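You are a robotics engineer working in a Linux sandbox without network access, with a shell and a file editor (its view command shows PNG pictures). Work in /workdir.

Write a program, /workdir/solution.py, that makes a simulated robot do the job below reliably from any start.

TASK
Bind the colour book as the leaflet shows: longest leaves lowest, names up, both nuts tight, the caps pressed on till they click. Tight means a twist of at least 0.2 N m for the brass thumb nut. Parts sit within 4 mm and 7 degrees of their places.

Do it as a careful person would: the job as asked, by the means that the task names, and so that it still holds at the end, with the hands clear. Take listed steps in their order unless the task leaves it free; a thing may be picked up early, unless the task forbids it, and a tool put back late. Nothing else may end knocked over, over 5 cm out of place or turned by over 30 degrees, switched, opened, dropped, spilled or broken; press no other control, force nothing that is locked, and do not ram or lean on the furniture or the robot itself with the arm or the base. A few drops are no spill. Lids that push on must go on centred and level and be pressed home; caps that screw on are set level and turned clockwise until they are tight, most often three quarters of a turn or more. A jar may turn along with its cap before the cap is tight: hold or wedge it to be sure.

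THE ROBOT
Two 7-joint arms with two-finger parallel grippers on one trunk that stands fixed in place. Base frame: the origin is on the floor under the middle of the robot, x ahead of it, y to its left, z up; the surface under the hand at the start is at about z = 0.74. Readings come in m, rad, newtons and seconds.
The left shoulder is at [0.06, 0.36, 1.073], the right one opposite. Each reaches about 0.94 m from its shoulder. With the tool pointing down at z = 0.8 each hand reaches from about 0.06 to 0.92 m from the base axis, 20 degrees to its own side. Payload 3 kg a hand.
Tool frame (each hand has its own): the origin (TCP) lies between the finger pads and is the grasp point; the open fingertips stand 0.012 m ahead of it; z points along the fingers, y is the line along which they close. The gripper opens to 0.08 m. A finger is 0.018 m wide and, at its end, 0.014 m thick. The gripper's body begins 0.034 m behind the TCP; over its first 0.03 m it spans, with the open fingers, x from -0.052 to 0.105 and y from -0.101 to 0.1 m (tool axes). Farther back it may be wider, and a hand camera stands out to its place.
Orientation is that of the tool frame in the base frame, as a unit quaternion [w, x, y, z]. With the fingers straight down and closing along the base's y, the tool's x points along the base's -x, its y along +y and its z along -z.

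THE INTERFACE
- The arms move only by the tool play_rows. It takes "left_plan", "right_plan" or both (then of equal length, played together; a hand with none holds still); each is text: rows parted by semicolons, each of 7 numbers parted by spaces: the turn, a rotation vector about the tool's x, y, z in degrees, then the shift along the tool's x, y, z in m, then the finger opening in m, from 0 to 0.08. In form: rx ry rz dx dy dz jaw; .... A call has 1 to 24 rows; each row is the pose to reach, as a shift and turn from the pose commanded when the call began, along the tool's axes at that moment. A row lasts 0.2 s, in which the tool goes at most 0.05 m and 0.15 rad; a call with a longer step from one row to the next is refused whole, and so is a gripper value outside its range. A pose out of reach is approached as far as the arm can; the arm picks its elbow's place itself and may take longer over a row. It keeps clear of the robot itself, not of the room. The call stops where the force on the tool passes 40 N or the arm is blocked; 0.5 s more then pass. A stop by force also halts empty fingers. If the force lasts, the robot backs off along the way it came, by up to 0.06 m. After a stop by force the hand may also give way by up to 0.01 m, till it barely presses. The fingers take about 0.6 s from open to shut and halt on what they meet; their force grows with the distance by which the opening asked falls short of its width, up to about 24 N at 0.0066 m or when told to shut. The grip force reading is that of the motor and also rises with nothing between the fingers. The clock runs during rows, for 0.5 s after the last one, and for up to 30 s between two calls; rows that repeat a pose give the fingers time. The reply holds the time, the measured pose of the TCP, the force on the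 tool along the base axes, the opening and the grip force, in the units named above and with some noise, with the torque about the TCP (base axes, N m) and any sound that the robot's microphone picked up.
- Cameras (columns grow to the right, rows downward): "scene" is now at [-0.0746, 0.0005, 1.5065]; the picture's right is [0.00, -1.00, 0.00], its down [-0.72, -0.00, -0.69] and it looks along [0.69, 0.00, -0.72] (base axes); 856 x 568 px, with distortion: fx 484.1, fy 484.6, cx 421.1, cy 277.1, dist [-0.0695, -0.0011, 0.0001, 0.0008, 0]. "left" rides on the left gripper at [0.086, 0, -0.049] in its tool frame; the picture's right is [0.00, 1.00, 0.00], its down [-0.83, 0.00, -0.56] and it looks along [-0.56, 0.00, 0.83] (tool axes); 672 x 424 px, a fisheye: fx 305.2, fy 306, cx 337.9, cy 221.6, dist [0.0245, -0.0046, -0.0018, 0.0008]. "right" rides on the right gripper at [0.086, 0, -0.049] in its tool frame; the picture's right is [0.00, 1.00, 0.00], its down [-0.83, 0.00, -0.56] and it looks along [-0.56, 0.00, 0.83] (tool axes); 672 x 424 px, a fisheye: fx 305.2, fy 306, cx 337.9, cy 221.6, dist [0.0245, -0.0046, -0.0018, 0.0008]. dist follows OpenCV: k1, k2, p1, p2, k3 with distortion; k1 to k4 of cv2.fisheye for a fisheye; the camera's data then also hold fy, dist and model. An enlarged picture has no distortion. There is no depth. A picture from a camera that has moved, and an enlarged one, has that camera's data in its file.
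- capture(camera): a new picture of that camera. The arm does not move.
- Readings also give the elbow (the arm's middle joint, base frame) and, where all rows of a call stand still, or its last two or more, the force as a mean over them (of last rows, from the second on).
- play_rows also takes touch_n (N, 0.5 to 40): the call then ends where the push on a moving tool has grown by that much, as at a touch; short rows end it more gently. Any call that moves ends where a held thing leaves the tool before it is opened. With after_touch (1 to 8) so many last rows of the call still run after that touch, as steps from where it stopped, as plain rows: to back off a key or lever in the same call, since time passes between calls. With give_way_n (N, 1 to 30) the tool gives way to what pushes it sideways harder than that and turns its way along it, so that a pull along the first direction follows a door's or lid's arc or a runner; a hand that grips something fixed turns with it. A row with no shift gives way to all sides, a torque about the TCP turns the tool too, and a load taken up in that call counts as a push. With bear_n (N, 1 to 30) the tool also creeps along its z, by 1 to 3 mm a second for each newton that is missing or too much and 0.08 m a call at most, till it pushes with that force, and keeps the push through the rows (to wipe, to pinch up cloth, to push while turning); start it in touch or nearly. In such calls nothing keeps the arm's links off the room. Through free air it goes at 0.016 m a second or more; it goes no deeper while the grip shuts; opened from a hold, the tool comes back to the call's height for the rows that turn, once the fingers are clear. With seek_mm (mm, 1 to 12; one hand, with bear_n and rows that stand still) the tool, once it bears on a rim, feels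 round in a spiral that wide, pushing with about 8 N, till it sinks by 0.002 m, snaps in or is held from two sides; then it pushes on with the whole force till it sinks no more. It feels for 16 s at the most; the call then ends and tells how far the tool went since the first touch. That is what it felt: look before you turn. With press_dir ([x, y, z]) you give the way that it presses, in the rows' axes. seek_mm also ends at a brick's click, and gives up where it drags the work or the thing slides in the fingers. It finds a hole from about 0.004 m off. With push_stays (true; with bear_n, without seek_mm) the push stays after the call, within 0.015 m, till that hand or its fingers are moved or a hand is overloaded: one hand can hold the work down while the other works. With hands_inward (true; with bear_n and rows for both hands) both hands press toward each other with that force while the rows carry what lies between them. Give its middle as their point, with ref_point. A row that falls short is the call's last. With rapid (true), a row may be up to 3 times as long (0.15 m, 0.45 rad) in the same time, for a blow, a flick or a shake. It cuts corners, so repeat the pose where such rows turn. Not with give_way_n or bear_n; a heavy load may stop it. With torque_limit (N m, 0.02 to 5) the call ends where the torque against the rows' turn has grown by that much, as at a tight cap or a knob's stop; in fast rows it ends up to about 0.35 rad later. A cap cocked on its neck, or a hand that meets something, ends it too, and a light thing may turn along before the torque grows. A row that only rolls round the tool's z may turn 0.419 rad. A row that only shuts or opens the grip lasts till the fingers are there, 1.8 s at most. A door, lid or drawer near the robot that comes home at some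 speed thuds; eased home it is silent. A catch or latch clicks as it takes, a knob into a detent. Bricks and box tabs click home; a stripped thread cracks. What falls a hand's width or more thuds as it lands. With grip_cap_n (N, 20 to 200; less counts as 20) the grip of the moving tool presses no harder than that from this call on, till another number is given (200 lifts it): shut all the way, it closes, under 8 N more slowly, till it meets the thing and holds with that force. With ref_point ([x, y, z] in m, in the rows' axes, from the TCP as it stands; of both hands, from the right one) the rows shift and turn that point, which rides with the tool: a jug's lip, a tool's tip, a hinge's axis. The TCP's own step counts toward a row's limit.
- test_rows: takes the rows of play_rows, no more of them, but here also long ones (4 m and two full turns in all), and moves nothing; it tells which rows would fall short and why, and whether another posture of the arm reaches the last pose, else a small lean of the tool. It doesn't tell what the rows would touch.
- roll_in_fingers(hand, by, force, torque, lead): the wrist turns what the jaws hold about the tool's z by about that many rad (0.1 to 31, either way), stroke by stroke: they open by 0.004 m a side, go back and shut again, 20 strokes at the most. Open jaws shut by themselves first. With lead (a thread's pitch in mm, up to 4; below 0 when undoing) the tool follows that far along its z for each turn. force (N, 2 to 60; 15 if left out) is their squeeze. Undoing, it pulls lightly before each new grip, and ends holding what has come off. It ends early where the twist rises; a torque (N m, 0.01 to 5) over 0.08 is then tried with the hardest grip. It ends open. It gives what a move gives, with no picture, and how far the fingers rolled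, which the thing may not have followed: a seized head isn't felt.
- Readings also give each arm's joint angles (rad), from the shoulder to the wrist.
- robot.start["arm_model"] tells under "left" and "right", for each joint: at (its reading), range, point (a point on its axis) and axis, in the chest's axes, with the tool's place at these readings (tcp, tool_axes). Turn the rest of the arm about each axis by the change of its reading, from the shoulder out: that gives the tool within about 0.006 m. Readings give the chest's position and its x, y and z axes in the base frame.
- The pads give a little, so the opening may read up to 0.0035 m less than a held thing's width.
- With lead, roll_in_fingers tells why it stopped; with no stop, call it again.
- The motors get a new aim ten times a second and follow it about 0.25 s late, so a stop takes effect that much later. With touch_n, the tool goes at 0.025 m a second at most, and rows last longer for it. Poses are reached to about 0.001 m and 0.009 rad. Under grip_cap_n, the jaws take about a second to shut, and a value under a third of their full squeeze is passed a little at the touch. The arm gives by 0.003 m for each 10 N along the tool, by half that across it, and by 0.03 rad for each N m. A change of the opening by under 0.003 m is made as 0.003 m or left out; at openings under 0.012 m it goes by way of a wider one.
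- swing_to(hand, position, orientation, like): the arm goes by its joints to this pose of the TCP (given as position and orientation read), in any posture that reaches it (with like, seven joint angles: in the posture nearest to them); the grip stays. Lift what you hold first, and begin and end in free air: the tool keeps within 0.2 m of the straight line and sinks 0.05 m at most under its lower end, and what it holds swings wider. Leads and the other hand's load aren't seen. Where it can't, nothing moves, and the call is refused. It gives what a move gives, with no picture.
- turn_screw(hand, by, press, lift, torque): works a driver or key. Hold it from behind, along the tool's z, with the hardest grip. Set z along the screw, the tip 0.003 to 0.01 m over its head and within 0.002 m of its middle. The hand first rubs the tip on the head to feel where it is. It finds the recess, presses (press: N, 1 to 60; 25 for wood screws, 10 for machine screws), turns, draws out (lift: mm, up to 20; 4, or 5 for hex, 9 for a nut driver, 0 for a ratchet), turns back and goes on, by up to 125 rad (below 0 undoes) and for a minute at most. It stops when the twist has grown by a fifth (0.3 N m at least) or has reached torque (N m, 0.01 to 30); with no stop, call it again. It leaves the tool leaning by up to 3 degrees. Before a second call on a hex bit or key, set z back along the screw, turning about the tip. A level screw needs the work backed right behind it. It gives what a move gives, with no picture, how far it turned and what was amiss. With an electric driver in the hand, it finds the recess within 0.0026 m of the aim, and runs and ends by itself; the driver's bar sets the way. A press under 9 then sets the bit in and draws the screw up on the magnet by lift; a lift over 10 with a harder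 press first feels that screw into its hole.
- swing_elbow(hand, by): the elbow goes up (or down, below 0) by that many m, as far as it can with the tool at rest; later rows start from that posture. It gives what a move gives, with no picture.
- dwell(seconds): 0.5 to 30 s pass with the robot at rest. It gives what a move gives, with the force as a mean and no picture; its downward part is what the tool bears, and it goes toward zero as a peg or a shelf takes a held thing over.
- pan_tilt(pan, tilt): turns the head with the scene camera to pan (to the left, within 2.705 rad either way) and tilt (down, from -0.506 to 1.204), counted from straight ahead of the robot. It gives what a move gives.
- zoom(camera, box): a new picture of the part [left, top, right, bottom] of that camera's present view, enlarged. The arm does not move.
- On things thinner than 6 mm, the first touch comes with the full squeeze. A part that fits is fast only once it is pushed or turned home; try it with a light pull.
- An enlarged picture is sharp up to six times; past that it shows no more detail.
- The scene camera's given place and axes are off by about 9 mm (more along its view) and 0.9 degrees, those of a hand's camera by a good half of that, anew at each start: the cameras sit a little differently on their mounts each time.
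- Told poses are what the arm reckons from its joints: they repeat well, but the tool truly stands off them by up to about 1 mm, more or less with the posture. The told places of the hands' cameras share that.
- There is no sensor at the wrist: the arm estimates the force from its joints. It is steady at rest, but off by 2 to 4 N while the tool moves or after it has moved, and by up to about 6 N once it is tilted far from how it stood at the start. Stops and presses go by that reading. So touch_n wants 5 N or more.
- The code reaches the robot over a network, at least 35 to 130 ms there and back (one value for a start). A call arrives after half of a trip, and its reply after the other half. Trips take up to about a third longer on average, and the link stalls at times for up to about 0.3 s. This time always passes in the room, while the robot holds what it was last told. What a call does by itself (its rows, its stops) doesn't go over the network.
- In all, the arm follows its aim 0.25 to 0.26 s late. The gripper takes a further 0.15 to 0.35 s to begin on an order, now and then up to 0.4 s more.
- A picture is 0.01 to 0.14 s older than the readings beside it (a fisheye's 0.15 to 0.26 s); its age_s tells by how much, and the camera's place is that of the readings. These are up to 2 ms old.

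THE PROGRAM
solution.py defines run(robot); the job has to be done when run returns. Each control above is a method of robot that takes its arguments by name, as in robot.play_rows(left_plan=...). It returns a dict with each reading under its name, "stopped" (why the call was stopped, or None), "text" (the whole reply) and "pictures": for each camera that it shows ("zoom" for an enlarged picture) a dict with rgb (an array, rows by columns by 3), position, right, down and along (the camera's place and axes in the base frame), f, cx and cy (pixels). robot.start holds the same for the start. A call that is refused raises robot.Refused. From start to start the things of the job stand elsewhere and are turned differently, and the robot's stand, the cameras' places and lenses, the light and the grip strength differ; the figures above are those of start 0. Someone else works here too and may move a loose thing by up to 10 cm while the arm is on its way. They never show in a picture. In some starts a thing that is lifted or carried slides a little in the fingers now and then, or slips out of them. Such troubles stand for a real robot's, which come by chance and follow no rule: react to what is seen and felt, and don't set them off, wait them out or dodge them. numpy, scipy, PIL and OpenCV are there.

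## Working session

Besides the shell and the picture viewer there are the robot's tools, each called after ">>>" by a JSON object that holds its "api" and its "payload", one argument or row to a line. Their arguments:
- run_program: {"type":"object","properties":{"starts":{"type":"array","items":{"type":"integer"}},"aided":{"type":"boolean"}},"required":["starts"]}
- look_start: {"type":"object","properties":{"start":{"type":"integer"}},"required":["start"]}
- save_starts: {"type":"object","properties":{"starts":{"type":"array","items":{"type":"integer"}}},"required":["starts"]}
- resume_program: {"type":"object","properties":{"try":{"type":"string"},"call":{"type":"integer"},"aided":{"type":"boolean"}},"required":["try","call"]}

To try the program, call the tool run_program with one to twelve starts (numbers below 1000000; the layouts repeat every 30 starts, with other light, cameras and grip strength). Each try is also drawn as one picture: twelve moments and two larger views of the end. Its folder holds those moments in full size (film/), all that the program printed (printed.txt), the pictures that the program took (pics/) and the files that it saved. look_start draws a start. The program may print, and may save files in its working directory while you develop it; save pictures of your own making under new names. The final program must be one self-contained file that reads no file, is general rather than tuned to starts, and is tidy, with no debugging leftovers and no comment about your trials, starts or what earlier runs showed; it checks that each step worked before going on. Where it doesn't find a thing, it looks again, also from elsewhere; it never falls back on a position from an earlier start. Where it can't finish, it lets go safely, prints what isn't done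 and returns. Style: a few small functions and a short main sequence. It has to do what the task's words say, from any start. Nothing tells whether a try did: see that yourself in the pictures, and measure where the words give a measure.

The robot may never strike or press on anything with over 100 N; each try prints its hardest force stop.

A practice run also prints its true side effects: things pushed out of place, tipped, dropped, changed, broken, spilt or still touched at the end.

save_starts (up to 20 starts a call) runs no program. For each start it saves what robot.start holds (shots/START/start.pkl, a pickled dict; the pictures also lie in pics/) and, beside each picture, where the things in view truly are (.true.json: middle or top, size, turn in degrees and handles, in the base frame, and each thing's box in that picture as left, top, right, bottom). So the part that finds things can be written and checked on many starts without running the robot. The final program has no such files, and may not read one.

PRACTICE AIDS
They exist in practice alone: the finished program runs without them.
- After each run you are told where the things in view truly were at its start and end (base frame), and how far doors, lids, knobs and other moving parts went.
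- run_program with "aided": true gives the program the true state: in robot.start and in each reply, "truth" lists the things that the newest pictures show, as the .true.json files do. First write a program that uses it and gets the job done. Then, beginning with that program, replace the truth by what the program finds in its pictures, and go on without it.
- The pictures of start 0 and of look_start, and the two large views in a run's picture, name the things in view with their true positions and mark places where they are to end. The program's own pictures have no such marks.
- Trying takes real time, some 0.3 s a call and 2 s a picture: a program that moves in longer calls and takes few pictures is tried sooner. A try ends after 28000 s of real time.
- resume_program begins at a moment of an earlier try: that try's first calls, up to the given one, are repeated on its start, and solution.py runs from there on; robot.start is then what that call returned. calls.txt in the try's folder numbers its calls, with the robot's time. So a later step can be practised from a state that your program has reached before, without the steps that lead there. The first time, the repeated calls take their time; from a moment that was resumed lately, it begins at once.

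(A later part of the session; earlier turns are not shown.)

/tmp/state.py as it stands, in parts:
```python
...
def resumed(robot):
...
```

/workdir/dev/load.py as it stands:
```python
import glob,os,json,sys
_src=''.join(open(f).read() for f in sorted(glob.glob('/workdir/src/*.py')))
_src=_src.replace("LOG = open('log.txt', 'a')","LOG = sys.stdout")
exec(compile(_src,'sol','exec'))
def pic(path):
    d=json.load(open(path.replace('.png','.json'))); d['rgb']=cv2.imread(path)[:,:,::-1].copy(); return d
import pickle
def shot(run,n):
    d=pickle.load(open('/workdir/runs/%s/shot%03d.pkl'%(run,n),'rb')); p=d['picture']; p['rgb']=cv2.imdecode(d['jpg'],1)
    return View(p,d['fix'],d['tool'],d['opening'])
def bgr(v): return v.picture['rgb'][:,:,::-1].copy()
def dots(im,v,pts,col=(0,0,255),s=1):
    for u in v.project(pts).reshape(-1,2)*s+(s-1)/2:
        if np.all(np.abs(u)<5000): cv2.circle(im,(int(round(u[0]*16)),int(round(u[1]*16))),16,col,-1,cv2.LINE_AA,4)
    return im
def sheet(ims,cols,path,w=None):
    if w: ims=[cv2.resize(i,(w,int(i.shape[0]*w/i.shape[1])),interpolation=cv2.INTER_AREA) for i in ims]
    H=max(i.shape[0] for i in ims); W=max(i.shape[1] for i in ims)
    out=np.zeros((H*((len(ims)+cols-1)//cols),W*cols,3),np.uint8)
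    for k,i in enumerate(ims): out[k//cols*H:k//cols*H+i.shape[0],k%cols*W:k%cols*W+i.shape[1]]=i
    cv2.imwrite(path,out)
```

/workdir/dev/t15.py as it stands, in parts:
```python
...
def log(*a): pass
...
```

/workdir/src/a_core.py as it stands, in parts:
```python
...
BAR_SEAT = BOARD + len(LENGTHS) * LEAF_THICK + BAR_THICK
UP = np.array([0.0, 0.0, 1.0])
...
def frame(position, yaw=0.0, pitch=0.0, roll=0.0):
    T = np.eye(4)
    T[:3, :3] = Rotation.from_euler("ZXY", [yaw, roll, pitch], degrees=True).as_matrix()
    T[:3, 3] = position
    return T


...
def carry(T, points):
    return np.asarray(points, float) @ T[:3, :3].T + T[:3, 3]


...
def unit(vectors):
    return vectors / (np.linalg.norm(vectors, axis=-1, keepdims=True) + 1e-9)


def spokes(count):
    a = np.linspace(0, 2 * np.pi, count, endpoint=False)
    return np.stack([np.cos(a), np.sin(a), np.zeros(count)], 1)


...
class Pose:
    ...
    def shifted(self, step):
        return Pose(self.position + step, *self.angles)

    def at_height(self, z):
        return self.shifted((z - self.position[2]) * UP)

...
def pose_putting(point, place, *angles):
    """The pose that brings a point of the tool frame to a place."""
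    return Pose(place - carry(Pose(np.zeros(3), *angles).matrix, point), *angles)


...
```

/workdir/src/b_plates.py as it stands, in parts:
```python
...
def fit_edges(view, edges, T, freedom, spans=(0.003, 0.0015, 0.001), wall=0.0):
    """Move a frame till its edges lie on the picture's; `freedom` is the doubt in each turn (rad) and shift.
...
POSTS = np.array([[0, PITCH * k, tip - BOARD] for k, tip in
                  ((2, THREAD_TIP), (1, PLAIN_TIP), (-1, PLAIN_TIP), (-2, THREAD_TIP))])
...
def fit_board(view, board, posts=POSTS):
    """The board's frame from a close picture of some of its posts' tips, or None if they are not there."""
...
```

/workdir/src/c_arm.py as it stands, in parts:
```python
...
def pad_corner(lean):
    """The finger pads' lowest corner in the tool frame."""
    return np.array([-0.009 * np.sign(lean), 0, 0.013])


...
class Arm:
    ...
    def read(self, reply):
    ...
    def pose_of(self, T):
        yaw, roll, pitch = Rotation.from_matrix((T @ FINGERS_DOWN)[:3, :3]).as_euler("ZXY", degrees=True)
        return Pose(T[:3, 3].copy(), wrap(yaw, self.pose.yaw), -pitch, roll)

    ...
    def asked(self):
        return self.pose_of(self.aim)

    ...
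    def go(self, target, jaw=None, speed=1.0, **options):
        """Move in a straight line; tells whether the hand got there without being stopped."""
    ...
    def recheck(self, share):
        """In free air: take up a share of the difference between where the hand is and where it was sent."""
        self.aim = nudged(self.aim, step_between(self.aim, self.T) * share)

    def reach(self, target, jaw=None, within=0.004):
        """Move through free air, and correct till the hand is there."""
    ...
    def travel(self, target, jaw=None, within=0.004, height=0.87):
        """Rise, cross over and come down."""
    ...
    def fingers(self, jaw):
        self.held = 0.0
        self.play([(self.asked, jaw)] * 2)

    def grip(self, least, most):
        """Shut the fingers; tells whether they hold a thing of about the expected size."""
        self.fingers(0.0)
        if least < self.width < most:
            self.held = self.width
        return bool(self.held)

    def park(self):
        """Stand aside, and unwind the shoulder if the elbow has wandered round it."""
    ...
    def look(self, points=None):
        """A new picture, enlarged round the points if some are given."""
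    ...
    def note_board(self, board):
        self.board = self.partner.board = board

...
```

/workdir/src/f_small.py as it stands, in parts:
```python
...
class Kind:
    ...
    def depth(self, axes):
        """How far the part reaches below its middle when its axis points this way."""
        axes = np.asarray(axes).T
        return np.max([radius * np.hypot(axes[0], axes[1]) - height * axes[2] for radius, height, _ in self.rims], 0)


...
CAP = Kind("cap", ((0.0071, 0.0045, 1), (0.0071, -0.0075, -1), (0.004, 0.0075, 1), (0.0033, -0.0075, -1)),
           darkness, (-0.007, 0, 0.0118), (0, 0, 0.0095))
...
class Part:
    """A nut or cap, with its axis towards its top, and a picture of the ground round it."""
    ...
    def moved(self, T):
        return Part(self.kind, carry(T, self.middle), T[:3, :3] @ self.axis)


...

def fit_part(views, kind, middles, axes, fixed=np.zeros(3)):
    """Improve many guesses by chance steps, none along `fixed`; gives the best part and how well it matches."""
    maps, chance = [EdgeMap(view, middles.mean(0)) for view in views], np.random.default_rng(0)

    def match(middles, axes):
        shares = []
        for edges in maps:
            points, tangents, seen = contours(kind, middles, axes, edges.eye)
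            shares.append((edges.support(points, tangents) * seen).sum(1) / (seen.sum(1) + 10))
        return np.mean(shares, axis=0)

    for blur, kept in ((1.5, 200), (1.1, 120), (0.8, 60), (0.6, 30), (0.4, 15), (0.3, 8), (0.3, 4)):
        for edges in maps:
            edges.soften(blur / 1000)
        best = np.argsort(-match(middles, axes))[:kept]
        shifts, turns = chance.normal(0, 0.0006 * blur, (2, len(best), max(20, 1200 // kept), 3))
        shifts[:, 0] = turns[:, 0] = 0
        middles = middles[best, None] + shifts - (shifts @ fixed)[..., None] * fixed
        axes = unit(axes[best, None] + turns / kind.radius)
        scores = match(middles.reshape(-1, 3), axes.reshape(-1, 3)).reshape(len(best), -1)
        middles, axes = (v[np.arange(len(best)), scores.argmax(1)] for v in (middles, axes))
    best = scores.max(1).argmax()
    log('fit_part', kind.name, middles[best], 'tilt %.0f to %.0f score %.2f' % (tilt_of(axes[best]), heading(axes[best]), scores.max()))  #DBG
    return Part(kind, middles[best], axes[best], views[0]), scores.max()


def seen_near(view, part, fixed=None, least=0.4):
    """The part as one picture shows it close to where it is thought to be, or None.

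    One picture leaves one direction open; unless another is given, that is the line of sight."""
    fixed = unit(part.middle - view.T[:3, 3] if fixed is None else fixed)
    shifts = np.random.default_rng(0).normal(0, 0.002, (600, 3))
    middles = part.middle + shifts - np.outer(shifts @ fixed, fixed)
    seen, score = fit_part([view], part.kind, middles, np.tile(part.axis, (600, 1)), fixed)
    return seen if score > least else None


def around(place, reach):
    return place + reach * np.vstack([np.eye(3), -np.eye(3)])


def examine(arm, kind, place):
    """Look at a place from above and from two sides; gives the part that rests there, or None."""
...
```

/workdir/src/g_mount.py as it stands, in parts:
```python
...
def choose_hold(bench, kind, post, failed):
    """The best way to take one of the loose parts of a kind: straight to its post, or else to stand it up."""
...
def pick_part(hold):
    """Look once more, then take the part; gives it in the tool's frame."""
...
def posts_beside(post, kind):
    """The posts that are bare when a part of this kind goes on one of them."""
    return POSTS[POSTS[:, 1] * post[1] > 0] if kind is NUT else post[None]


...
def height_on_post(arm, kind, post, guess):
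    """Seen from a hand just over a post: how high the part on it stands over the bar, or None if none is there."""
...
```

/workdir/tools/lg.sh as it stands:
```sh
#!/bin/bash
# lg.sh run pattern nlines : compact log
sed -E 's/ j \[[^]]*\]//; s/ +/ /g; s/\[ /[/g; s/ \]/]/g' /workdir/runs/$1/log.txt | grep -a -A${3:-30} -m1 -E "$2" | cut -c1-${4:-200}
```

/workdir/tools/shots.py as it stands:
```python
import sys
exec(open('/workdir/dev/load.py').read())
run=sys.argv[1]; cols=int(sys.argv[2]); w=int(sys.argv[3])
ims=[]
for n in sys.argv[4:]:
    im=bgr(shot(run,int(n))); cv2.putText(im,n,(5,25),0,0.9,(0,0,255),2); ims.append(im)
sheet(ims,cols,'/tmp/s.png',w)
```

View /tmp/s.png

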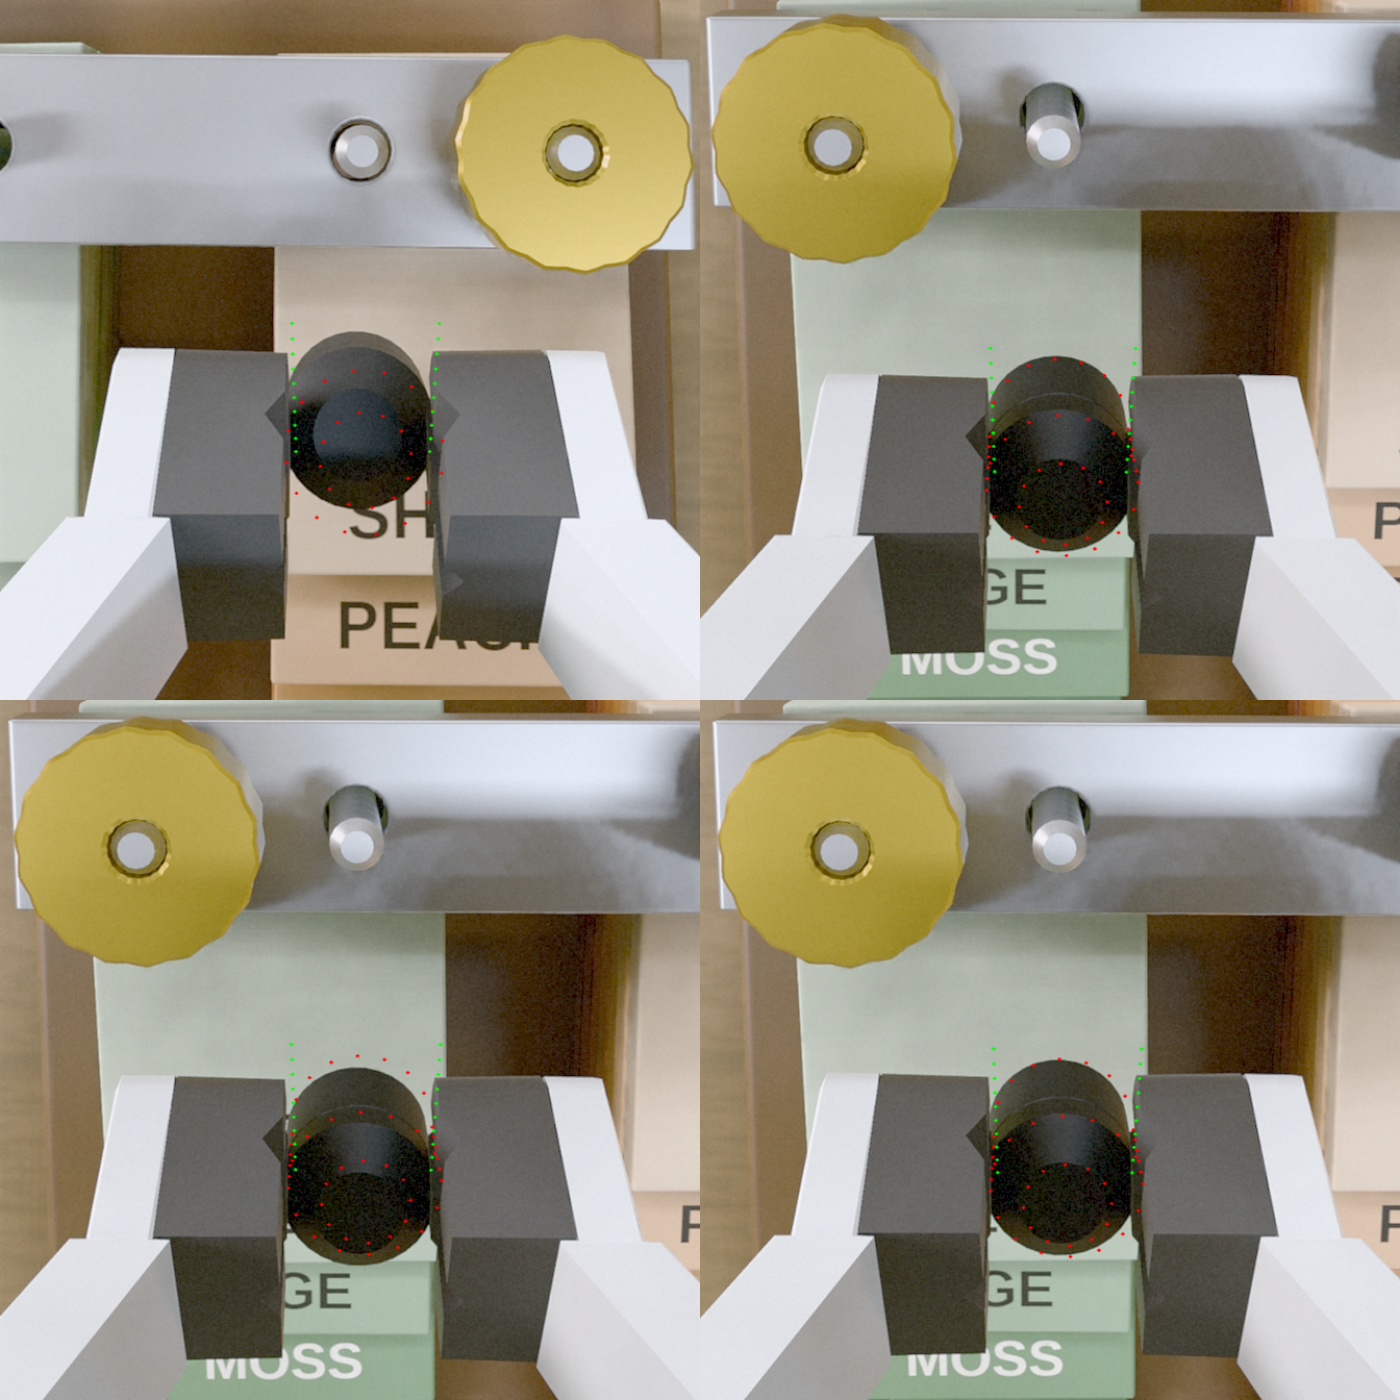

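```bash
cd /workdir; cat > dev/t17.py <<'E'
exec(open('/workdir/dev/load.py').read())
def outline(view, part):
    kind=part.kind
    sight=unit((view.T[:3,3]-part.middle)*[1,1,0])
    s=spokes(72); along=s@np.array([1,0,0])
    (r1,top,_),(r2,bottom,_)=kind.rims[:2]
    edges=np.vstack([np.hstack([r*s+h*UP,s])[along*side>0.55] for r,h,side in ((r1,top,-1),(r2,bottom,1))])
    T,good=fit_edges(view,edges,frame(part.middle),[1e-6]*3+[0.002,0.002,1e-6],(0.0025,0.0015,0.001))
    return T[:3,3],good.mean(),edges,T
ims=[]
old={12:[0.7558,-0.1023,0.8348],16:[0.7544,-0.0572,0.8356],22:[0.754,-0.0551,0.8364],28:[0.7548,-0.055,0.8354]}
for n in (12,16,22,28):
    v=shot('040_start4',n)
    part=Part(CAP,carry(v.tool,CAP.mount_point),UP)
    m,g,e,T=outline(v,part)
    print(n,((m-part.middle)*1e3).round(2),g,'old',((np.array(old[n])-part.middle)*1e3).round(2), 'eye',(v.T[:3,3]-part.middle).round(3))
    rgb=v.picture['rgb']; im=(255*(rgb[:,:,::-1]/255.)**0.5).astype(np.uint8).copy()
    dots(im,v,carry(T,e[:,:3])); ims.append(im[280:600,200:500])
sheet(ims,4,'/tmp/s.png',350)
E
python3 dev/t17.py
```

```text
12 [ 1.99  0.59 -0.  ] 0.782608695652174 old [ 1.88  1.02 -2.05] eye [0.025 0.004 0.113]
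16 [ 0.37  0.31 -0.  ] 0.8478260869565217 old [-0.03 -1.02  0.85] eye [0.057 0.003 0.101]
22 [-1.19  0.52 -0.  ] 0.8695652173913043 old [-1.43  0.83  0.45] eye [0.057 0.003 0.101]
28 [ 0.05  0.57 -0.  ] 0.8260869565217391 old [-0.6   0.82 -0.15] eye [0.057 0.003 0.101]
```

View /tmp/s.png

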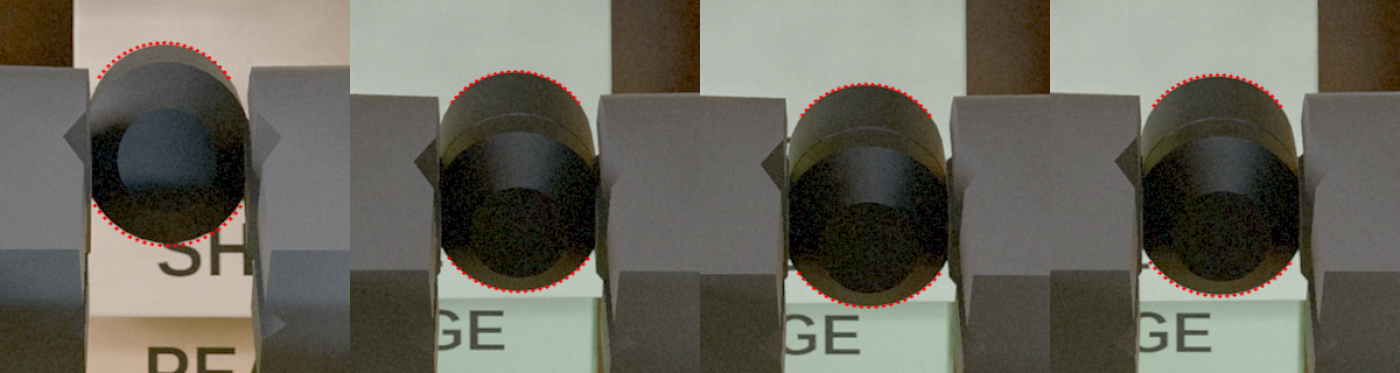

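```bash
cd /workdir; python3 - <<'E'
import re
p='src/f_small.py'; s=open(p).read()
s=s.replace('''def fit_part(views, kind, middles, axes, fixed=np.zeros(3)):
    """Improve many guesses by chance steps, none along `fixed`; gives the best part and how well it matches."""''','''def fit_part(views, kind, middles, axes, fixed=np.zeros(3), sway=1.0):
    """Improve many guesses by chance steps, none along `fixed`; gives the best part and how well it matches."""''')
s=s.replace("axes = unit(axes[best, None] + turns / kind.radius)","axes = unit(axes[best, None] + sway * turns / kind.radius)")
s=s.replace("def seen_near(view, part, fixed=None, least=0.4):","def seen_near(view, part, fixed=None, least=0.4, sway=1.0):")
s=s.replace("np.tile(part.axis, (600, 1)), fixed)","np.tile(part.axis, (600, 1)), fixed, sway)")
open(p,'w').write(s)
E
cat >> dev/t17.py <<'E'
    
for n in (12,16,22,28):
    v=shot('040_start4',n)
    part=Part(CAP,carry(v.tool,CAP.mount_point),UP)
    s=seen_near(v,part,UP,0.1,0.0)
    print(n,((s.middle-part.middle)*1e3).round(2))
E
python3 dev/t17.py
```

```text
12 [ 1.99  0.59 -0.  ] 0.782608695652174 old [ 1.88  1.02 -2.05] eye [0.025 0.004 0.113]
16 [ 0.37  0.31 -0.  ] 0.8478260869565217 old [-0.03 -1.02  0.85] eye [0.057 0.003 0.101]
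22 [-1.19  0.52 -0.  ] 0.8695652173913043 old [-1.43  0.83  0.45] eye [0.057 0.003 0.101]
28 [ 0.05  0.57 -0.  ] 0.8260869565217391 old [-0.6   0.82 -0.15] eye [0.057 0.003 0.101]
fit_part cap [ 0.7561 -0.1026  0.8369] tilt 0 to 0 score 0.42
12 [2.15 0.68 0.  ]
fit_part cap [ 0.755  -0.0557  0.8347] tilt 0 to 0 score 0.40
16 [ 0.53  0.47 -0.  ]
fit_part cap [ 0.7544 -0.0553  0.8359] tilt 0 to 0 score 0.40
22 [-1.06  0.59  0.  ]
fit_part cap [ 0.7555 -0.0554  0.8356] tilt 0 to 0 score 0.41
28 [ 0.08  0.39 -0.  ]
```

```bash
cd /workdir; cat > dev/m13.py <<'E'


def run(robot):
    bench = resumed(robot)
    bench.wanted = [CAP, CAP]
    bench.loose = [examine(bench.right, CAP, np.array([0.817, -0.489, 0.75]))]
    post = POSTS[1]
    hold = choose_hold(bench, CAP, post, [])
    arm, held, kind, yaw = hold.arm, pick_part(hold), CAP, hold.yaw
    lean = arm.asked.lean
    def over(back, height, side=0):
        place = carry(arm.board, post + [-back, side, height + kind.depth(UP)])
        return pose_putting(held.middle, place, yaw, lean)
    arm.travel(over(0.026, 0.012))
    guess, posts = held.moved(arm.T), posts_beside(post, kind)
    view = arm.look(np.vstack([around(guess.middle, 0.02), *(around(tip, 0.012) for tip in carry(arm.board, posts))]))
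    seen, board = seen_near(view, guess, UP, 0.25, 0.0), fit_board(view, arm.board, posts)
    log('   in hand', seen and (seen.middle - guess.middle) * 1e3)
    arm.note_board(board)
    held = seen.moved(np.linalg.inv(arm.T))
    for dx, dy in [(0, 0)] + [(k, 0) for k in (-0.6, 0.6, -1.2, 1.2, -1.8, 1.8)] + [(0, k) for k in (-0.6, 0.6, -1.2, 1.2, -1.8, 1.8)] + [(0, 0)]:
        arm.reach(over(-dx / 1e3, 0.004, dy / 1e3), within=0.0008)
        a = (arm.pose.position - over(0, 0).position) * 1e3
        arm.go(over(-dx / 1e3, -0.0035, dy / 1e3), speed=0.04, touch_n=7)
        log('TRY', dx, dy, a.round(1), ((arm.pose.position - over(0, 0).position) * 1e3).round(1), arm.force, bool(arm.stopped))
        arm.go(arm.asked.shifted(0.006 * UP), speed=0.1)
    arm.travel(over(0.026, 0.012))
    guess, posts = held.moved(arm.T), posts_beside(post, kind)
    view = arm.look(np.vstack([around(guess.middle, 0.02), *(around(tip, 0.012) for tip in carry(arm.board, posts))]))
    seen, board = seen_near(view, guess, UP, 0.25, 0.0), fit_board(view, arm.board, posts)
    log('   in hand', seen and (seen.middle - guess.middle) * 1e3)
E
tools/res.sh 018_start4 dev/m13.py
```

```text
(no output)
```

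>>> {"api": "resume_program", "payload": {
  "try": "039_start4",
  "call": 940
}}

```text
start 4: the program ran to its end; ended at 1558 s after 85 calls; force stops 0; side effects: book cap1 is still touched; picture: runs/041_start4/film.png
truly, at the start (base frame, m): clay shade leaf middle [0.796, 0.272, 0.759], turned -90.0 degrees; sage shade leaf middle [0.653, 0.272, 0.759], turned -90.0 degrees; pine shade leaf middle [0.781, 0.198, 0.759], turned -90.0 degrees; mist shade leaf middle [0.638, 0.198, 0.759], turned -90.0 degrees; peach shade leaf middle [0.819, 0.124, 0.759], turned -90.0 degrees; brick shade leaf middle [0.675, 0.124, 0.759], turned -90.0 degrees; moss shade leaf middle [0.804, 0.05, 0.759], turned -90.0 degrees; amber shade leaf middle [0.661, 0.05, 0.759], turned -90.0 degrees; willow shade leaf middle [0.819, -0.21, 0.759], turned -90.0 degrees; ivy shade leaf middle [0.675, -0.21, 0.759], turned -90.0 degrees; rust shade leaf middle [0.781, -0.284, 0.759], turned -90.0 degrees; shell shade leaf middle [0.638, -0.284, 0.759], turned -90.0 degrees; fern shade leaf middle [0.796, -0.358, 0.759], turned -90.0 degrees; apricot shade leaf middle [0.653, -0.358, 0.759], turned -90.0 degrees; clamp bar middle [0.588, -0.08, 0.76], turned -90.0 degrees; brass thumb nut middle [0.78, -0.435, 0.756], turned 30.0 degrees
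truly, at the end (base frame, m): clay shade leaf middle [0.732, -0.117, 0.773], turned -90.0 degrees; sage shade leaf middle [0.748, -0.046, 0.783], turned -90.0 degrees; pine shade leaf middle [0.718, -0.045, 0.763], turned -90.0 degrees; mist shade leaf middle [0.763, -0.046, 0.793], turned -89.0 degrees; peach shade leaf middle [0.755, -0.117, 0.788], turned -90.0 degrees; brick shade leaf middle [0.725, -0.117, 0.768], turned -91.0 degrees; moss shade leaf middle [0.741, -0.046, 0.778], turned -89.0 degrees; amber shade leaf middle [0.74, -0.117, 0.778], turned -90.0 degrees; willow shade leaf middle [0.756, -0.046, 0.788], turned -89.0 degrees; ivy shade leaf middle [0.726, -0.046, 0.768], turned -90.0 degrees; rust shade leaf middle [0.718, -0.117, 0.763], turned -90.0 degrees; shell shade leaf middle [0.762, -0.117, 0.793], turned -90.0 degrees; fern shade leaf middle [0.733, -0.046, 0.773], turned -90.0 degrees; apricot shade leaf middle [0.748, -0.117, 0.783], turned -90.0 degrees; clamp bar middle [0.782, -0.081, 0.799], turned -90.0 degrees; brass thumb nut middle [0.781, -0.129, 0.81], turned 104.0 degrees
```

```bash
cd /workdir; grep -a -E 'TRY|in hand|fit_board|^hold|fit_part' runs/041_start4/log.txt | tr -s ' '
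```

```text
fit_part cap [ 0.8175 -0.4891 0.7483] tilt 2 to -115 score 0.62
hold right cap [ 0.8175 -0.4891 0.7483] 4.1 [-100. 25. 0.] 0.32 [-0.007 0. 0.0118]
fit_part cap [ 0.8171 -0.4894 0.7483] tilt 3 to 84 score 0.74
fit_part cap [ 0.7551 -0.0554 0.8356] tilt 0 to 106 score 0.39
fit_board [ 0.7816 -0.0799 0.7617] 0.32 48 1.0
 in hand [-0.1809 0.2003 -0. ]
TRY 0 0 [0.1 0.1 4.1] [ 0.4 0.1 -3. ] [-1.1 0.4 2. ] False
TRY -0.6 0 [-0.8 0.1 4.6] [-0.2 0.2 -3. ] [2.4 1.1 2.9] False
TRY 0.6 0 [ 0.1 -0. 3.7] [ 0.3 -0.2 -3.6] [-0.8 -0.4 1.5] False
TRY -1.2 0 [-0.6 0.1 4. ] [-0.7 0.1 -1.2] [2.2 0.3 4.3] False
TRY 1.2 0 [ 1. -0.1 4.2] [ 0.4 0.3 -1.4] [-2.5 -0.5 4.5] False
TRY -1.8 0 [-1.6 -0. 3.6] [-1. 0.3 -0.7] [ 2. -0.8 5.1] False
TRY 1.8 0 [2.2 0.3 4.1] [2.2 0.4 0.3] [0.1 0.3 0.7] True
TRY 0 -0.6 [ 0.3 -0.8 4.1] [-0.2 -0.7 -2.3] [-0.1 3. 1.5] False
TRY 0 0.6 [-0.2 0.7 4.5] [ 0.1 0.5 -1. ] [-1.5 -1.1 4.2] False
TRY 0 -1.2 [-0.1 -1.5 4.1] [-0.4 -0.8 -2.5] [0. 1.5 1.7] False
TRY 0 1.2 [0.8 2. 4.2] [ 0.1 1. -0.1] [-1.2 -0.1 5.6] False
TRY 0 -1.8 [-0.4 -1.6 3.7] [-0.1 -1.2 -2.6] [-0.2 1.4 1.9] False
TRY 0 1.8 [0.4 1.5 4.3] [0.2 1.6 0.3] [ 0. -0.2 5.5] False
TRY 0 0 [-0.1 0.3 4.4] [ 0.1 -0.2 -3.5] [-1.6 -0.2 0.9] False
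fit_part cap [ 0.7551 -0.0555 0.8353] tilt 0 to 176 score 0.38
fit_board [ 0.7811 -0.0801 0.7617] 0.32 48 1.0
 in hand [-0.3818 0.6838 -0. ]
```

```bash
cd /workdir
tail -3 runs/040_start4/calls.txt
cat > dev/m14.py <<'E'


def run(robot):
    bench = resumed(robot)
    arm = bench.right
    arm.pose.yaw = 0; arm.pose = arm.pose_of(arm.T)
    arm.board = frame([0.7816, -0.0798, 0.7617], 0.32)
    for post, lean in ((POSTS[1], 25), (POSTS[2], 33)):
        top = carry(arm.board, post - [0, 0.004 * np.sign(post[1]), 0]) * [1, 1, 0] + (BAR_SEAT + 0.021) * UP
        pose = pose_putting(pad_corner(lean), top, 0, lean)
        arm.travel(pose.shifted(0.02 * UP), jaw=0.025, height=0.85)
        height_on_post(arm, CAP, post, 0.006)
        arm.fingers(0.0)
        arm.reach(pose.shifted(0.004 * UP), within=0.0012)
        arm.look(around(top, 0.03))
        inward = unit((arm.shoulder - arm.pose.position) * [1, 1, 0])
        for k in range(14):
            arm.go(arm.asked.shifted(-0.002 * UP + 0.0008 * inward * (arm.force[2] > 3)), speed=0.1)
            log('TRY', k, ((arm.pose.position - pose.position) * 1e3).round(1), arm.force, arm.stopped, [l for l in arm.reply['text'].split('\n') if 'click' in l or 'sound' in l or 'hear' in l])
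            if arm.stopped or arm.force[2] > 33: break
        arm.look(around(top, 0.03))
        arm.go(pose.shifted(0.02 * UP), speed=0.3)
        arm.fingers(0.025)
        height_on_post(arm, CAP, post, 0.002)
    arm.park()
E
tools/res.sh 018_start4 dev/m14.py
```

```text
1063 1637.0 s play_rows
1064 1638.4 s play_rows
1065 1638.5 s zoom
```

>>> {"api": "resume_program", "payload": {
  "try": "040_start4",
  "call": 1065
}}

```text
start 4: the program ran to its end; ended at 1702 s after 51 calls; force stops 0; side effects: none; picture: runs/042_start4/film.png
truly, at the start (base frame, m): clay shade leaf middle [0.796, 0.272, 0.759], turned -90.0 degrees; sage shade leaf middle [0.653, 0.272, 0.759], turned -90.0 degrees; pine shade leaf middle [0.781, 0.198, 0.759], turned -90.0 degrees; mist shade leaf middle [0.638, 0.198, 0.759], turned -90.0 degrees; peach shade leaf middle [0.819, 0.124, 0.759], turned -90.0 degrees; brick shade leaf middle [0.675, 0.124, 0.759], turned -90.0 degrees; moss shade leaf middle [0.804, 0.05, 0.759], turned -90.0 degrees; amber shade leaf middle [0.661, 0.05, 0.759], turned -90.0 degrees; willow shade leaf middle [0.819, -0.21, 0.759], turned -90.0 degrees; ivy shade leaf middle [0.675, -0.21, 0.759], turned -90.0 degrees; rust shade leaf middle [0.781, -0.284, 0.759], turned -90.0 degrees; shell shade leaf middle [0.638, -0.284, 0.759], turned -90.0 degrees; fern shade leaf middle [0.796, -0.358, 0.759], turned -90.0 degrees; apricot shade leaf middle [0.653, -0.358, 0.759], turned -90.0 degrees; clamp bar middle [0.588, -0.08, 0.76], turned -90.0 degrees; brass thumb nut middle [0.78, -0.435, 0.756], turned 30.0 degrees
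truly, at the end (base frame, m): clay shade leaf middle [0.732, -0.116, 0.773], turned -90.0 degrees; sage shade leaf middle [0.748, -0.045, 0.783], turned -90.0 degrees; pine shade leaf middle [0.718, -0.045, 0.763], turned -90.0 degrees; mist shade leaf middle [0.763, -0.045, 0.793], turned -89.0 degrees; peach shade leaf middle [0.754, -0.116, 0.788], turned -90.0 degrees; brick shade leaf middle [0.724, -0.116, 0.768], turned -91.0 degrees; moss shade leaf middle [0.74, -0.046, 0.778], turned -89.0 degrees; amber shade leaf middle [0.739, -0.116, 0.778], turned -90.0 degrees; willow shade leaf middle [0.755, -0.046, 0.788], turned -89.0 degrees; ivy shade leaf middle [0.726, -0.045, 0.768], turned -90.0 degrees; rust shade leaf middle [0.717, -0.116, 0.763], turned -90.0 degrees; shell shade leaf middle [0.762, -0.117, 0.793], turned -90.0 degrees; fern shade leaf middle [0.732, -0.045, 0.773], turned -90.0 degrees; apricot shade leaf middle [0.747, -0.117, 0.783], turned -90.0 degrees; clamp bar middle [0.782, -0.081, 0.799], turned -90.0 degrees; brass thumb nut middle [0.781, -0.128, 0.81], turned 104.0 degrees
```

```bash
cd /workdir; grep -a -E 'TRY|on post|click' runs/042_start4/log.txt | tr -s ' ' | cut -c1-260;  python3 tools/shots.py 042_start4 4 350 1 2 3 4 5 6 7 8
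```

```text
 on post [-0.0006 -0.0345 6.0833]
TRY 0 [0.3 0.3 1.9] [-0.4 0.8 0.7] None []
TRY 1 [0. 0.1 0.7] [0.1 0.7 1.4] None []
TRY 2 [ 0.1 0.1 -0.9] [0.2 2.2 2.9] None []
TRY 3 [ 0.2 0.3 -1. ] [-0.2 1.6 6.3] None []
TRY 4 [ 0. -0.1 -1.2] [1.2 2.5 8.3] None []
TRY 5 [-0.3 -0.2 -1.2] [ 1.1 2.3 10. ] None []
TRY 6 [-0.3 -0.2 -1.3] [ 0.8 1.9 12.8] None []
TRY 7 [-1.1 -0.3 -2.1] [-0.2 2.6 15. ] None []
TRY 8 [-1.5 -0.2 -2.3] [ 2.3 3.4 16.1] None []
TRY 9 [-1.3 0.1 -2.6] [ 1.6 1.3 18.9] None []
TRY 10 [-1.4 0. -2.6] [ 4.3 2. 21.6] None []
TRY 11 [-1.4 -0.1 -2.7] [ 3.2 1.2 24.3] None []
TRY 12 [-1.6 -0.1 -2.7] [ 4.9 0.4 26.9] None []
TRY 13 [-1.8 -0.2 -2.8] [ 7.2 1.6 28.9] None []
 on post [-0.0025 -0.1508 6.7868]
 on post [-0.0314 0.2086 6.9874]
TRY 0 [ 0.7 -0.2 2. ] [-0.5 0.5 2.7] None []
TRY 1 [ 0.8 -0.4 0.8] [-0.3 1. 1.8] None []
TRY 2 [ 0.8 -0.4 -1.1] [0.5 0.8 2.9] None []
TRY 3 [ 0.9 -0.2 -1.3] [-0.5 0. 7.1] None []
TRY 4 [ 0.5 -0. -1.3] [0.4 0. 9.1] None []
TRY 5 [-0.2 -0.3 -1.2] [ 0.5 -0.1 11.1] None []
TRY 6 [-0.3 -0.2 -1.4] [ 0.2 -0.4 13.8] None []
TRY 7 [-0.3 -0.1 -2.3] [ 2.3 1.4 16.5] None ['heard: snap']
TRY 8 [-0.3 -0.1 -2.4] [ 1.9 1.6 19. ] None []
TRY 9 [-0.5 -0.1 -2.4] [ 4.2 1.8 22. ] None []
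TRY 10 [-0.7 -0.2 -2.5] [ 7.1 3.3 24.7] None []
TRY 11 [-0.8 -0.2 -2.5] [ 6.4 2.9 27.8] None []
TRY 12 [-0.8 -0.4 -2.5] [ 8.1 1.9 30.3] None []
TRY 13 [-1. -0.4 -2.5] [ 8.2 2.7 33.2] None []
 on post [ 0.0086 -0.0575 7.1604]
```

View /tmp/s.png

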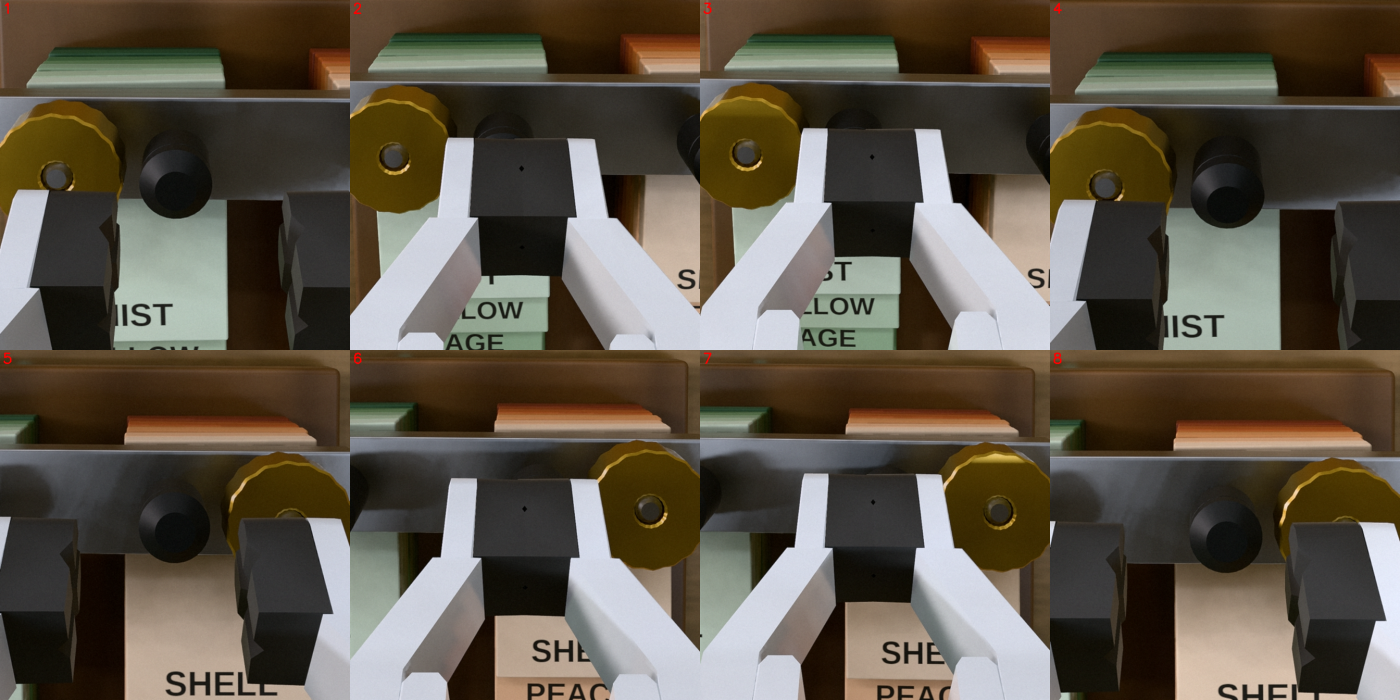

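```bash
cd /workdir; grep -a -B1 -E 'TRY [678]' runs/042_start4/log.txt | sed -E 's/ j \[[^]]*\]//; s/ +/ /g' | cut -c1-220; ls runs/042_start4 | head -30; grep -a -c snap runs/042_start4/*.txt
```

```text
 r 4 err [2. 0.6 8.7] 0.2 0.3 at [ 0.7839 -0.06 0.8378] 0 25 0.3 f [ 0.8 1.9 12.8] w 0.0 1654.5 
TRY 6 [-0.3 -0.2 -1.3] [ 0.8 1.9 12.8] None []
 r 4 err [1.9 0.8 9.9] 0.3 0.5 at [ 0.7831 -0.0601 0.837 ] 0 26 0.4 f [-0.2 2.6 15. ] w 0.0 1655.9 
TRY 7 [-1.1 -0.3 -2.1] [-0.2 2.6 15. ] None []
 r 4 err [ 2.2 1.2 11.7] 0.3 0.5 at [ 0.7827 -0.06 0.8368] 0 26 0.5 f [ 2.3 3.4 16.1] w 0.0 1657.3 
TRY 8 [-1.5 -0.2 -2.3] [ 2.3 3.4 16.1] None []
--
 r 4 err [1.8 0.6 8.5] 0.2 0.5 at [ 0.7819 -0.1 0.8379] 0 33 0.3 f [ 0.2 -0.4 13.8] w 0.0 1683.0 
TRY 6 [-0.3 -0.2 -1.4] [ 0.2 -0.4 13.8] None []
 r 4 err [2.5 1. 9.6] 0.3 0.6 at [ 0.7819 -0.0999 0.837 ] 0 34 0.4 f [ 2.3 1.4 16.5] w 0.0 1684.4 {'heard': 'snap'}
TRY 7 [-0.3 -0.1 -2.3] [ 2.3 1.4 16.5] None ['heard: snap']
 r 4 err [ 3.3 1.3 11.5] 0.3 0.7 at [ 0.7819 -0.0999 0.8369] 0 34 0.4 f [ 1.9 1.6 19. ] w 0.0 1685.8 
TRY 8 [-0.3 -0.1 -2.4] [ 1.9 1.6 19. ] None []
calls.txt
film
film.png
log.txt
pics
printed.txt
shot001.pkl
shot002.pkl
shot003.pkl
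shot004.pkl
shot005.pkl
shot006.pkl
shot007.pkl
shot008.pkl
solution.py
runs/042_start4/calls.txt:0
runs/042_start4/log.txt:2
runs/042_start4/printed.txt:0
```

```bash
cd /workdir; grep -a -h -o "{'heard.*" runs/0[34]*/log.txt runs/01[5-8]*/log.txt | sort | uniq -c; tail -1 runs/042_start4/calls.txt
cat > dev/m15.py <<'E'


def run(robot):
    bench = resumed(robot)
    arm = bench.right
    arm.board = frame([0.7810, -0.0800, 0.7617], 0.32)
    def pull(post):
        lean = 25
        mid = carry(arm.board, post) * [1, 1, 0] + (BAR_SEAT + 0.006 + 0.0075) * UP
        pose = pose_putting(CAP.mount_point, mid, 0, lean)
        arm.travel(pose.shifted(0.02 * UP), jaw=0.022, height=0.85)
        height_on_post(arm, CAP, post, 0.006)
        arm.reach(pose, within=0.0012)
        arm.grip(0.012, 0.018)
        z = arm.pose.position[2]
        for k in range(12):
            arm.go(arm.asked.shifted(0.001 * UP), speed=0.1)
            log('PULL', k, round((arm.pose.position[2] - z) * 1e3, 1), arm.force, arm.reply.get('heard'))
            if arm.pose.position[2] - z > 0.002: break
        arm.recheck(1.0)
        arm.go(arm.asked.at_height(z + 0.0015), speed=0.1)
        arm.fingers(0.022)
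        arm.reach(pose.shifted(0.02 * UP))
    def press(post, lean, dx, dy, step):
        top = carry(arm.board, post - [-dx, dy * np.sign(post[1]), 0]) * [1, 1, 0] + (BAR_SEAT + 0.021) * UP
        pose = pose_putting(pad_corner(lean), top, 0, lean)
        arm.travel(pose.shifted(0.02 * UP), jaw=0.0, height=0.85)
        arm.reach(pose.shifted(0.004 * UP), within=0.0012)
        inward = unit((arm.shoulder - arm.pose.position) * [1, 1, 0])
        arm.go(pose.shifted(-0.002 * UP), speed=0.1)
        for k in range(int(0.02 / step)):
            arm.go(arm.asked.shifted(step * (-UP + 0.4 * inward)), speed=0.1)
            log('TRY', k, ((arm.pose.position - pose.position) * 1e3).round(1), arm.force, arm.stopped, arm.reply.get('heard'))
            if arm.stopped or arm.force[2] > 22 or arm.reply.get('heard'): break
        arm.go(pose.shifted(0.02 * UP), speed=0.3)
    pull(POSTS[1])
    pull(POSTS[2])
    press(POSTS[1], 25, 0.0, 0.0, 0.002)
    press(POSTS[2], 25, 0.0, 0.0, 0.004)
    arm.park()
E
tools/res.sh 018_start4 dev/m15.py
```

```text
      1 {'heard': 'snap'}
1116 1701.6 s play_rows
```

>>> {"api": "resume_program", "payload": {
  "try": "042_start4",
  "call": 1116
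}}

```text
start 4: the program crashed; ended at 1726 s after 19 calls; force stops 0; side effects: book cap1 is still touched; picture: runs/043_start4/film.png
truly, at the start (base frame, m): clay shade leaf middle [0.796, 0.272, 0.759], turned -90.0 degrees; sage shade leaf middle [0.653, 0.272, 0.759], turned -90.0 degrees; pine shade leaf middle [0.781, 0.198, 0.759], turned -90.0 degrees; mist shade leaf middle [0.638, 0.198, 0.759], turned -90.0 degrees; peach shade leaf middle [0.819, 0.124, 0.759], turned -90.0 degrees; brick shade leaf middle [0.675, 0.124, 0.759], turned -90.0 degrees; moss shade leaf middle [0.804, 0.05, 0.759], turned -90.0 degrees; amber shade leaf middle [0.661, 0.05, 0.759], turned -90.0 degrees; willow shade leaf middle [0.819, -0.21, 0.759], turned -90.0 degrees; ivy shade leaf middle [0.675, -0.21, 0.759], turned -90.0 degrees; rust shade leaf middle [0.781, -0.284, 0.759], turned -90.0 degrees; shell shade leaf middle [0.638, -0.284, 0.759], turned -90.0 degrees; fern shade leaf middle [0.796, -0.358, 0.759], turned -90.0 degrees; apricot shade leaf middle [0.653, -0.358, 0.759], turned -90.0 degrees; clamp bar middle [0.588, -0.08, 0.76], turned -90.0 degrees; brass thumb nut middle [0.78, -0.435, 0.756], turned 30.0 degrees
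truly, at the end (base frame, m): clay shade leaf middle [0.734, -0.116, 0.773], turned -91.0 degrees; sage shade leaf middle [0.75, -0.045, 0.783], turned -90.0 degrees; pine shade leaf middle [0.719, -0.044, 0.763], turned -90.0 degrees; mist shade leaf middle [0.764, -0.045, 0.793], turned -89.0 degrees; peach shade leaf middle [0.756, -0.116, 0.788], turned -90.0 degrees; brick shade leaf middle [0.726, -0.116, 0.768], turned -91.0 degrees; moss shade leaf middle [0.742, -0.045, 0.778], turned -89.0 degrees; amber shade leaf middle [0.741, -0.116, 0.778], turned -91.0 degrees; willow shade leaf middle [0.757, -0.045, 0.788], turned -89.0 degrees; ivy shade leaf middle [0.727, -0.045, 0.768], turned -90.0 degrees; rust shade leaf middle [0.719, -0.116, 0.763], turned -90.0 degrees; shell shade leaf middle [0.763, -0.116, 0.793], turned -90.0 degrees; fern shade leaf middle [0.734, -0.045, 0.773], turned -90.0 degrees; apricot shade leaf middle [0.749, -0.116, 0.783], turned -90.0 degrees; clamp bar middle [0.783, -0.08, 0.799], turned -90.0 degrees; brass thumb nut middle [0.783, -0.128, 0.81], turned 104.0 degrees
Traceback (most recent call last):
  File "solution.py", line 1513, in run
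    pull(POSTS[1])
    ~~~~^^^^^^^^^^
  File "solution.py", line 1494, in pull
    arm.go(arm.asked.shifted(0.001 * UP), speed=0.1)
    ~~~~~~^^^^^^^^^^^^^^^^^^^^^^^^^^^^^^^^^^^^^^^^^^
  File "solution.py", line 545, in go
    self.play([(pose, jaw) for pose in poses + poses[-1:]][:24], **options)
    ~~~~~~~~~^^^^^^^^^^^^^^^^^^^^^^^^^^^^^^^^^^^^^^^^^^^^^^^^^^^^^^^^^^^^^^
  File "solution.py", line 538, in play
    raise Slipped("a part slipped out of the fingers")
<run_path>.Slipped: a part slipped out of the fingers
```

```bash
cd /workdir; grep -a -E 'PULL|TRY|on post' runs/043_start4/log.txt | tr -s ' ' | cut -c1-160
```

```text
 on post [-0.0089 0.1615 5.3677]
PULL 0 0.0 [-6.5 -1.6 15.2] None
PULL 1 0.1 [-6.7 -0.7 13.5] None
PULL 2 0.1 [-3.6 0.1 11.7] None
PULL 3 0.1 [-2.9 0.4 10.2] None
PULL 4 0.1 [-4.9 0.3 9. ] None
PULL 5 0.1 [-2.1 1. 7.2] None
PULL 6 0.1 [-3.9 1. 6.1] None
PULL 7 0.5 [-2. 1.1 4.2] None
PULL 8 1.0 [-3.5 1.2 2.9] None
```

```bash
cd /workdir; tools/lg.sh 043_start4 'on post' 30 170;  python3 tools/shots.py 043_start4 1 500 1; ls runs/043_start4/film
```

```text
 on post [-0.0089 0.1615 5.3677]
 r 4 err [-0.7 0.3 3.] -0.1 -0.0 at [0.7815 -0.0557 0.8327] 0 25 0.1 f [-2.9 0.2 4.8] w 0.0219 1708.1 
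 r 4 err [-0.5 0.4 3.] 0.2 0.1 at [0.7817 -0.0556 0.8327] 0 25 0.1 f [-6. -2. 9.3] w 0.0216 1709.5 
 r 4 err [-0.4 0.5 2.9] 0.3 0.2 at [0.7818 -0.0555 0.8326] 0 25 0.3 f [-7.9 -3.2 13.9] w 0.0216 1710.9 
 r 2 err [0.7 0.7 -0.1] -0.4 0.2 at [0.7825 -0.0548 0.8325] 0 25 0.0 f [-6.6 -1.7 15.5] w 0.0124 1712.3 
 r 4 err [0.8 0.8 -1.1] -0.4 0.2 at [0.7826 -0.0547 0.8325] 0 25 0.0 f [-6.5 -1.6 15.2] w 0.0124 1713.7 
PULL 0 0.0 [-6.5 -1.6 15.2] None
 r 4 err [0.9 0.7 -2.] -0.4 0.1 at [0.7827 -0.0548 0.8326] 0 25 0.0 f [-6.7 -0.7 13.5] w 0.0124 1715.1 
PULL 1 0.1 [-6.7 -0.7 13.5] None
 r 4 err [0.8 0.7 -3.] -0.4 0.2 at [0.7826 -0.0548 0.8326] 0 25 0.0 f [-3.6 0.1 11.7] w 0.0124 1716.5 
PULL 2 0.1 [-3.6 0.1 11.7] None
 r 4 err [0.8 0.7 -4.] -0.4 0.2 at [0.7826 -0.0548 0.8326] 0 25 0.0 f [-2.9 0.4 10.2] w 0.0124 1717.9 
PULL 3 0.1 [-2.9 0.4 10.2] None
 r 4 err [0.9 0.7 -5.] -0.4 -0.0 at [0.7827 -0.0548 0.8326] 0 25 0.0 f [-4.9 0.3 9.] w 0.0124 1719.2 
PULL 4 0.1 [-4.9 0.3 9.] None
 r 4 err [0.7 0.7 -6.] -0.4 0.1 at [0.7825 -0.0548 0.8326] 0 25 0.1 f [-2.1 1. 7.2] w 0.0122 1720.7 
PULL 5 0.1 [-2.1 1. 7.2] None
 r 4 err [0.8 0.7 -7.] -0.4 -0.0 at [0.7826 -0.0548 0.8326] 0 25 0.0 f [-3.9 1. 6.1] w 0.0122 1722.1 
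PULL 6 0.1 [-3.9 1. 6.1] None
 r 4 err [0.5 0.5 -7.6] -0.4 -0.0 at [0.7823 -0.055 0.833] 0 25 0.0 f [-2. 1.1 4.2] w 0.0116 1723.5 
PULL 7 0.5 [-2. 1.1 4.2] None
 r 4 err [0.4 0.2 -8.1] -0.4 -0.1 at [0.7822 -0.0553 0.8335] 0 25 0.0 f [-3.5 1.2 2.9] w 0.0113 1724.9 
PULL 8 1.0 [-3.5 1.2 2.9] None
 r 4 err [1. -0.5 -5.7] -0.5 -0.2 at [0.7828 -0.056 0.8369] 0 25 -0.3 f [-0.6 0.4 2.2] w 0.0 1726.3 stopped in row 4 (right hand): the held thing left the tool; the comma
00_1638s.png
01_1638s.png
02_1638s.png
03_1725s.png
04_1725s.png
05_1725s.png
06_1725s.png
07_1725s.png
08_1725s.png
09_1726s.png
10_1726s.png
11_1726s.png
```

```bash
cd /workdir; python3 - <<'E'
p='dev/m15.py'; s=open(p).read()
s=s.replace("""        pose = pose_putting(CAP.mount_point, mid, 0, lean)
        arm.travel(pose.shifted(0.02 * UP), jaw=0.022, height=0.85)
        height_on_post(arm, CAP, post, 0.006)
""","""        pose = pose_putting([0, 0, 0.005], mid, -90, 0)
        arm.travel(pose.shifted(0.025 * UP), jaw=0.022, height=0.85)
        height_on_post(arm, CAP, post, 0.006)
""")
s=s.replace("for k in range(12):\n            arm.go(arm.asked.shifted(0.001 * UP)","for k in range(12):\n            arm.go(arm.asked.shifted(0.0012 * UP)")
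open(p,'w').write(s)
E
tools/res.sh 018_start4 dev/m15.py
```

```text
(no output)
```

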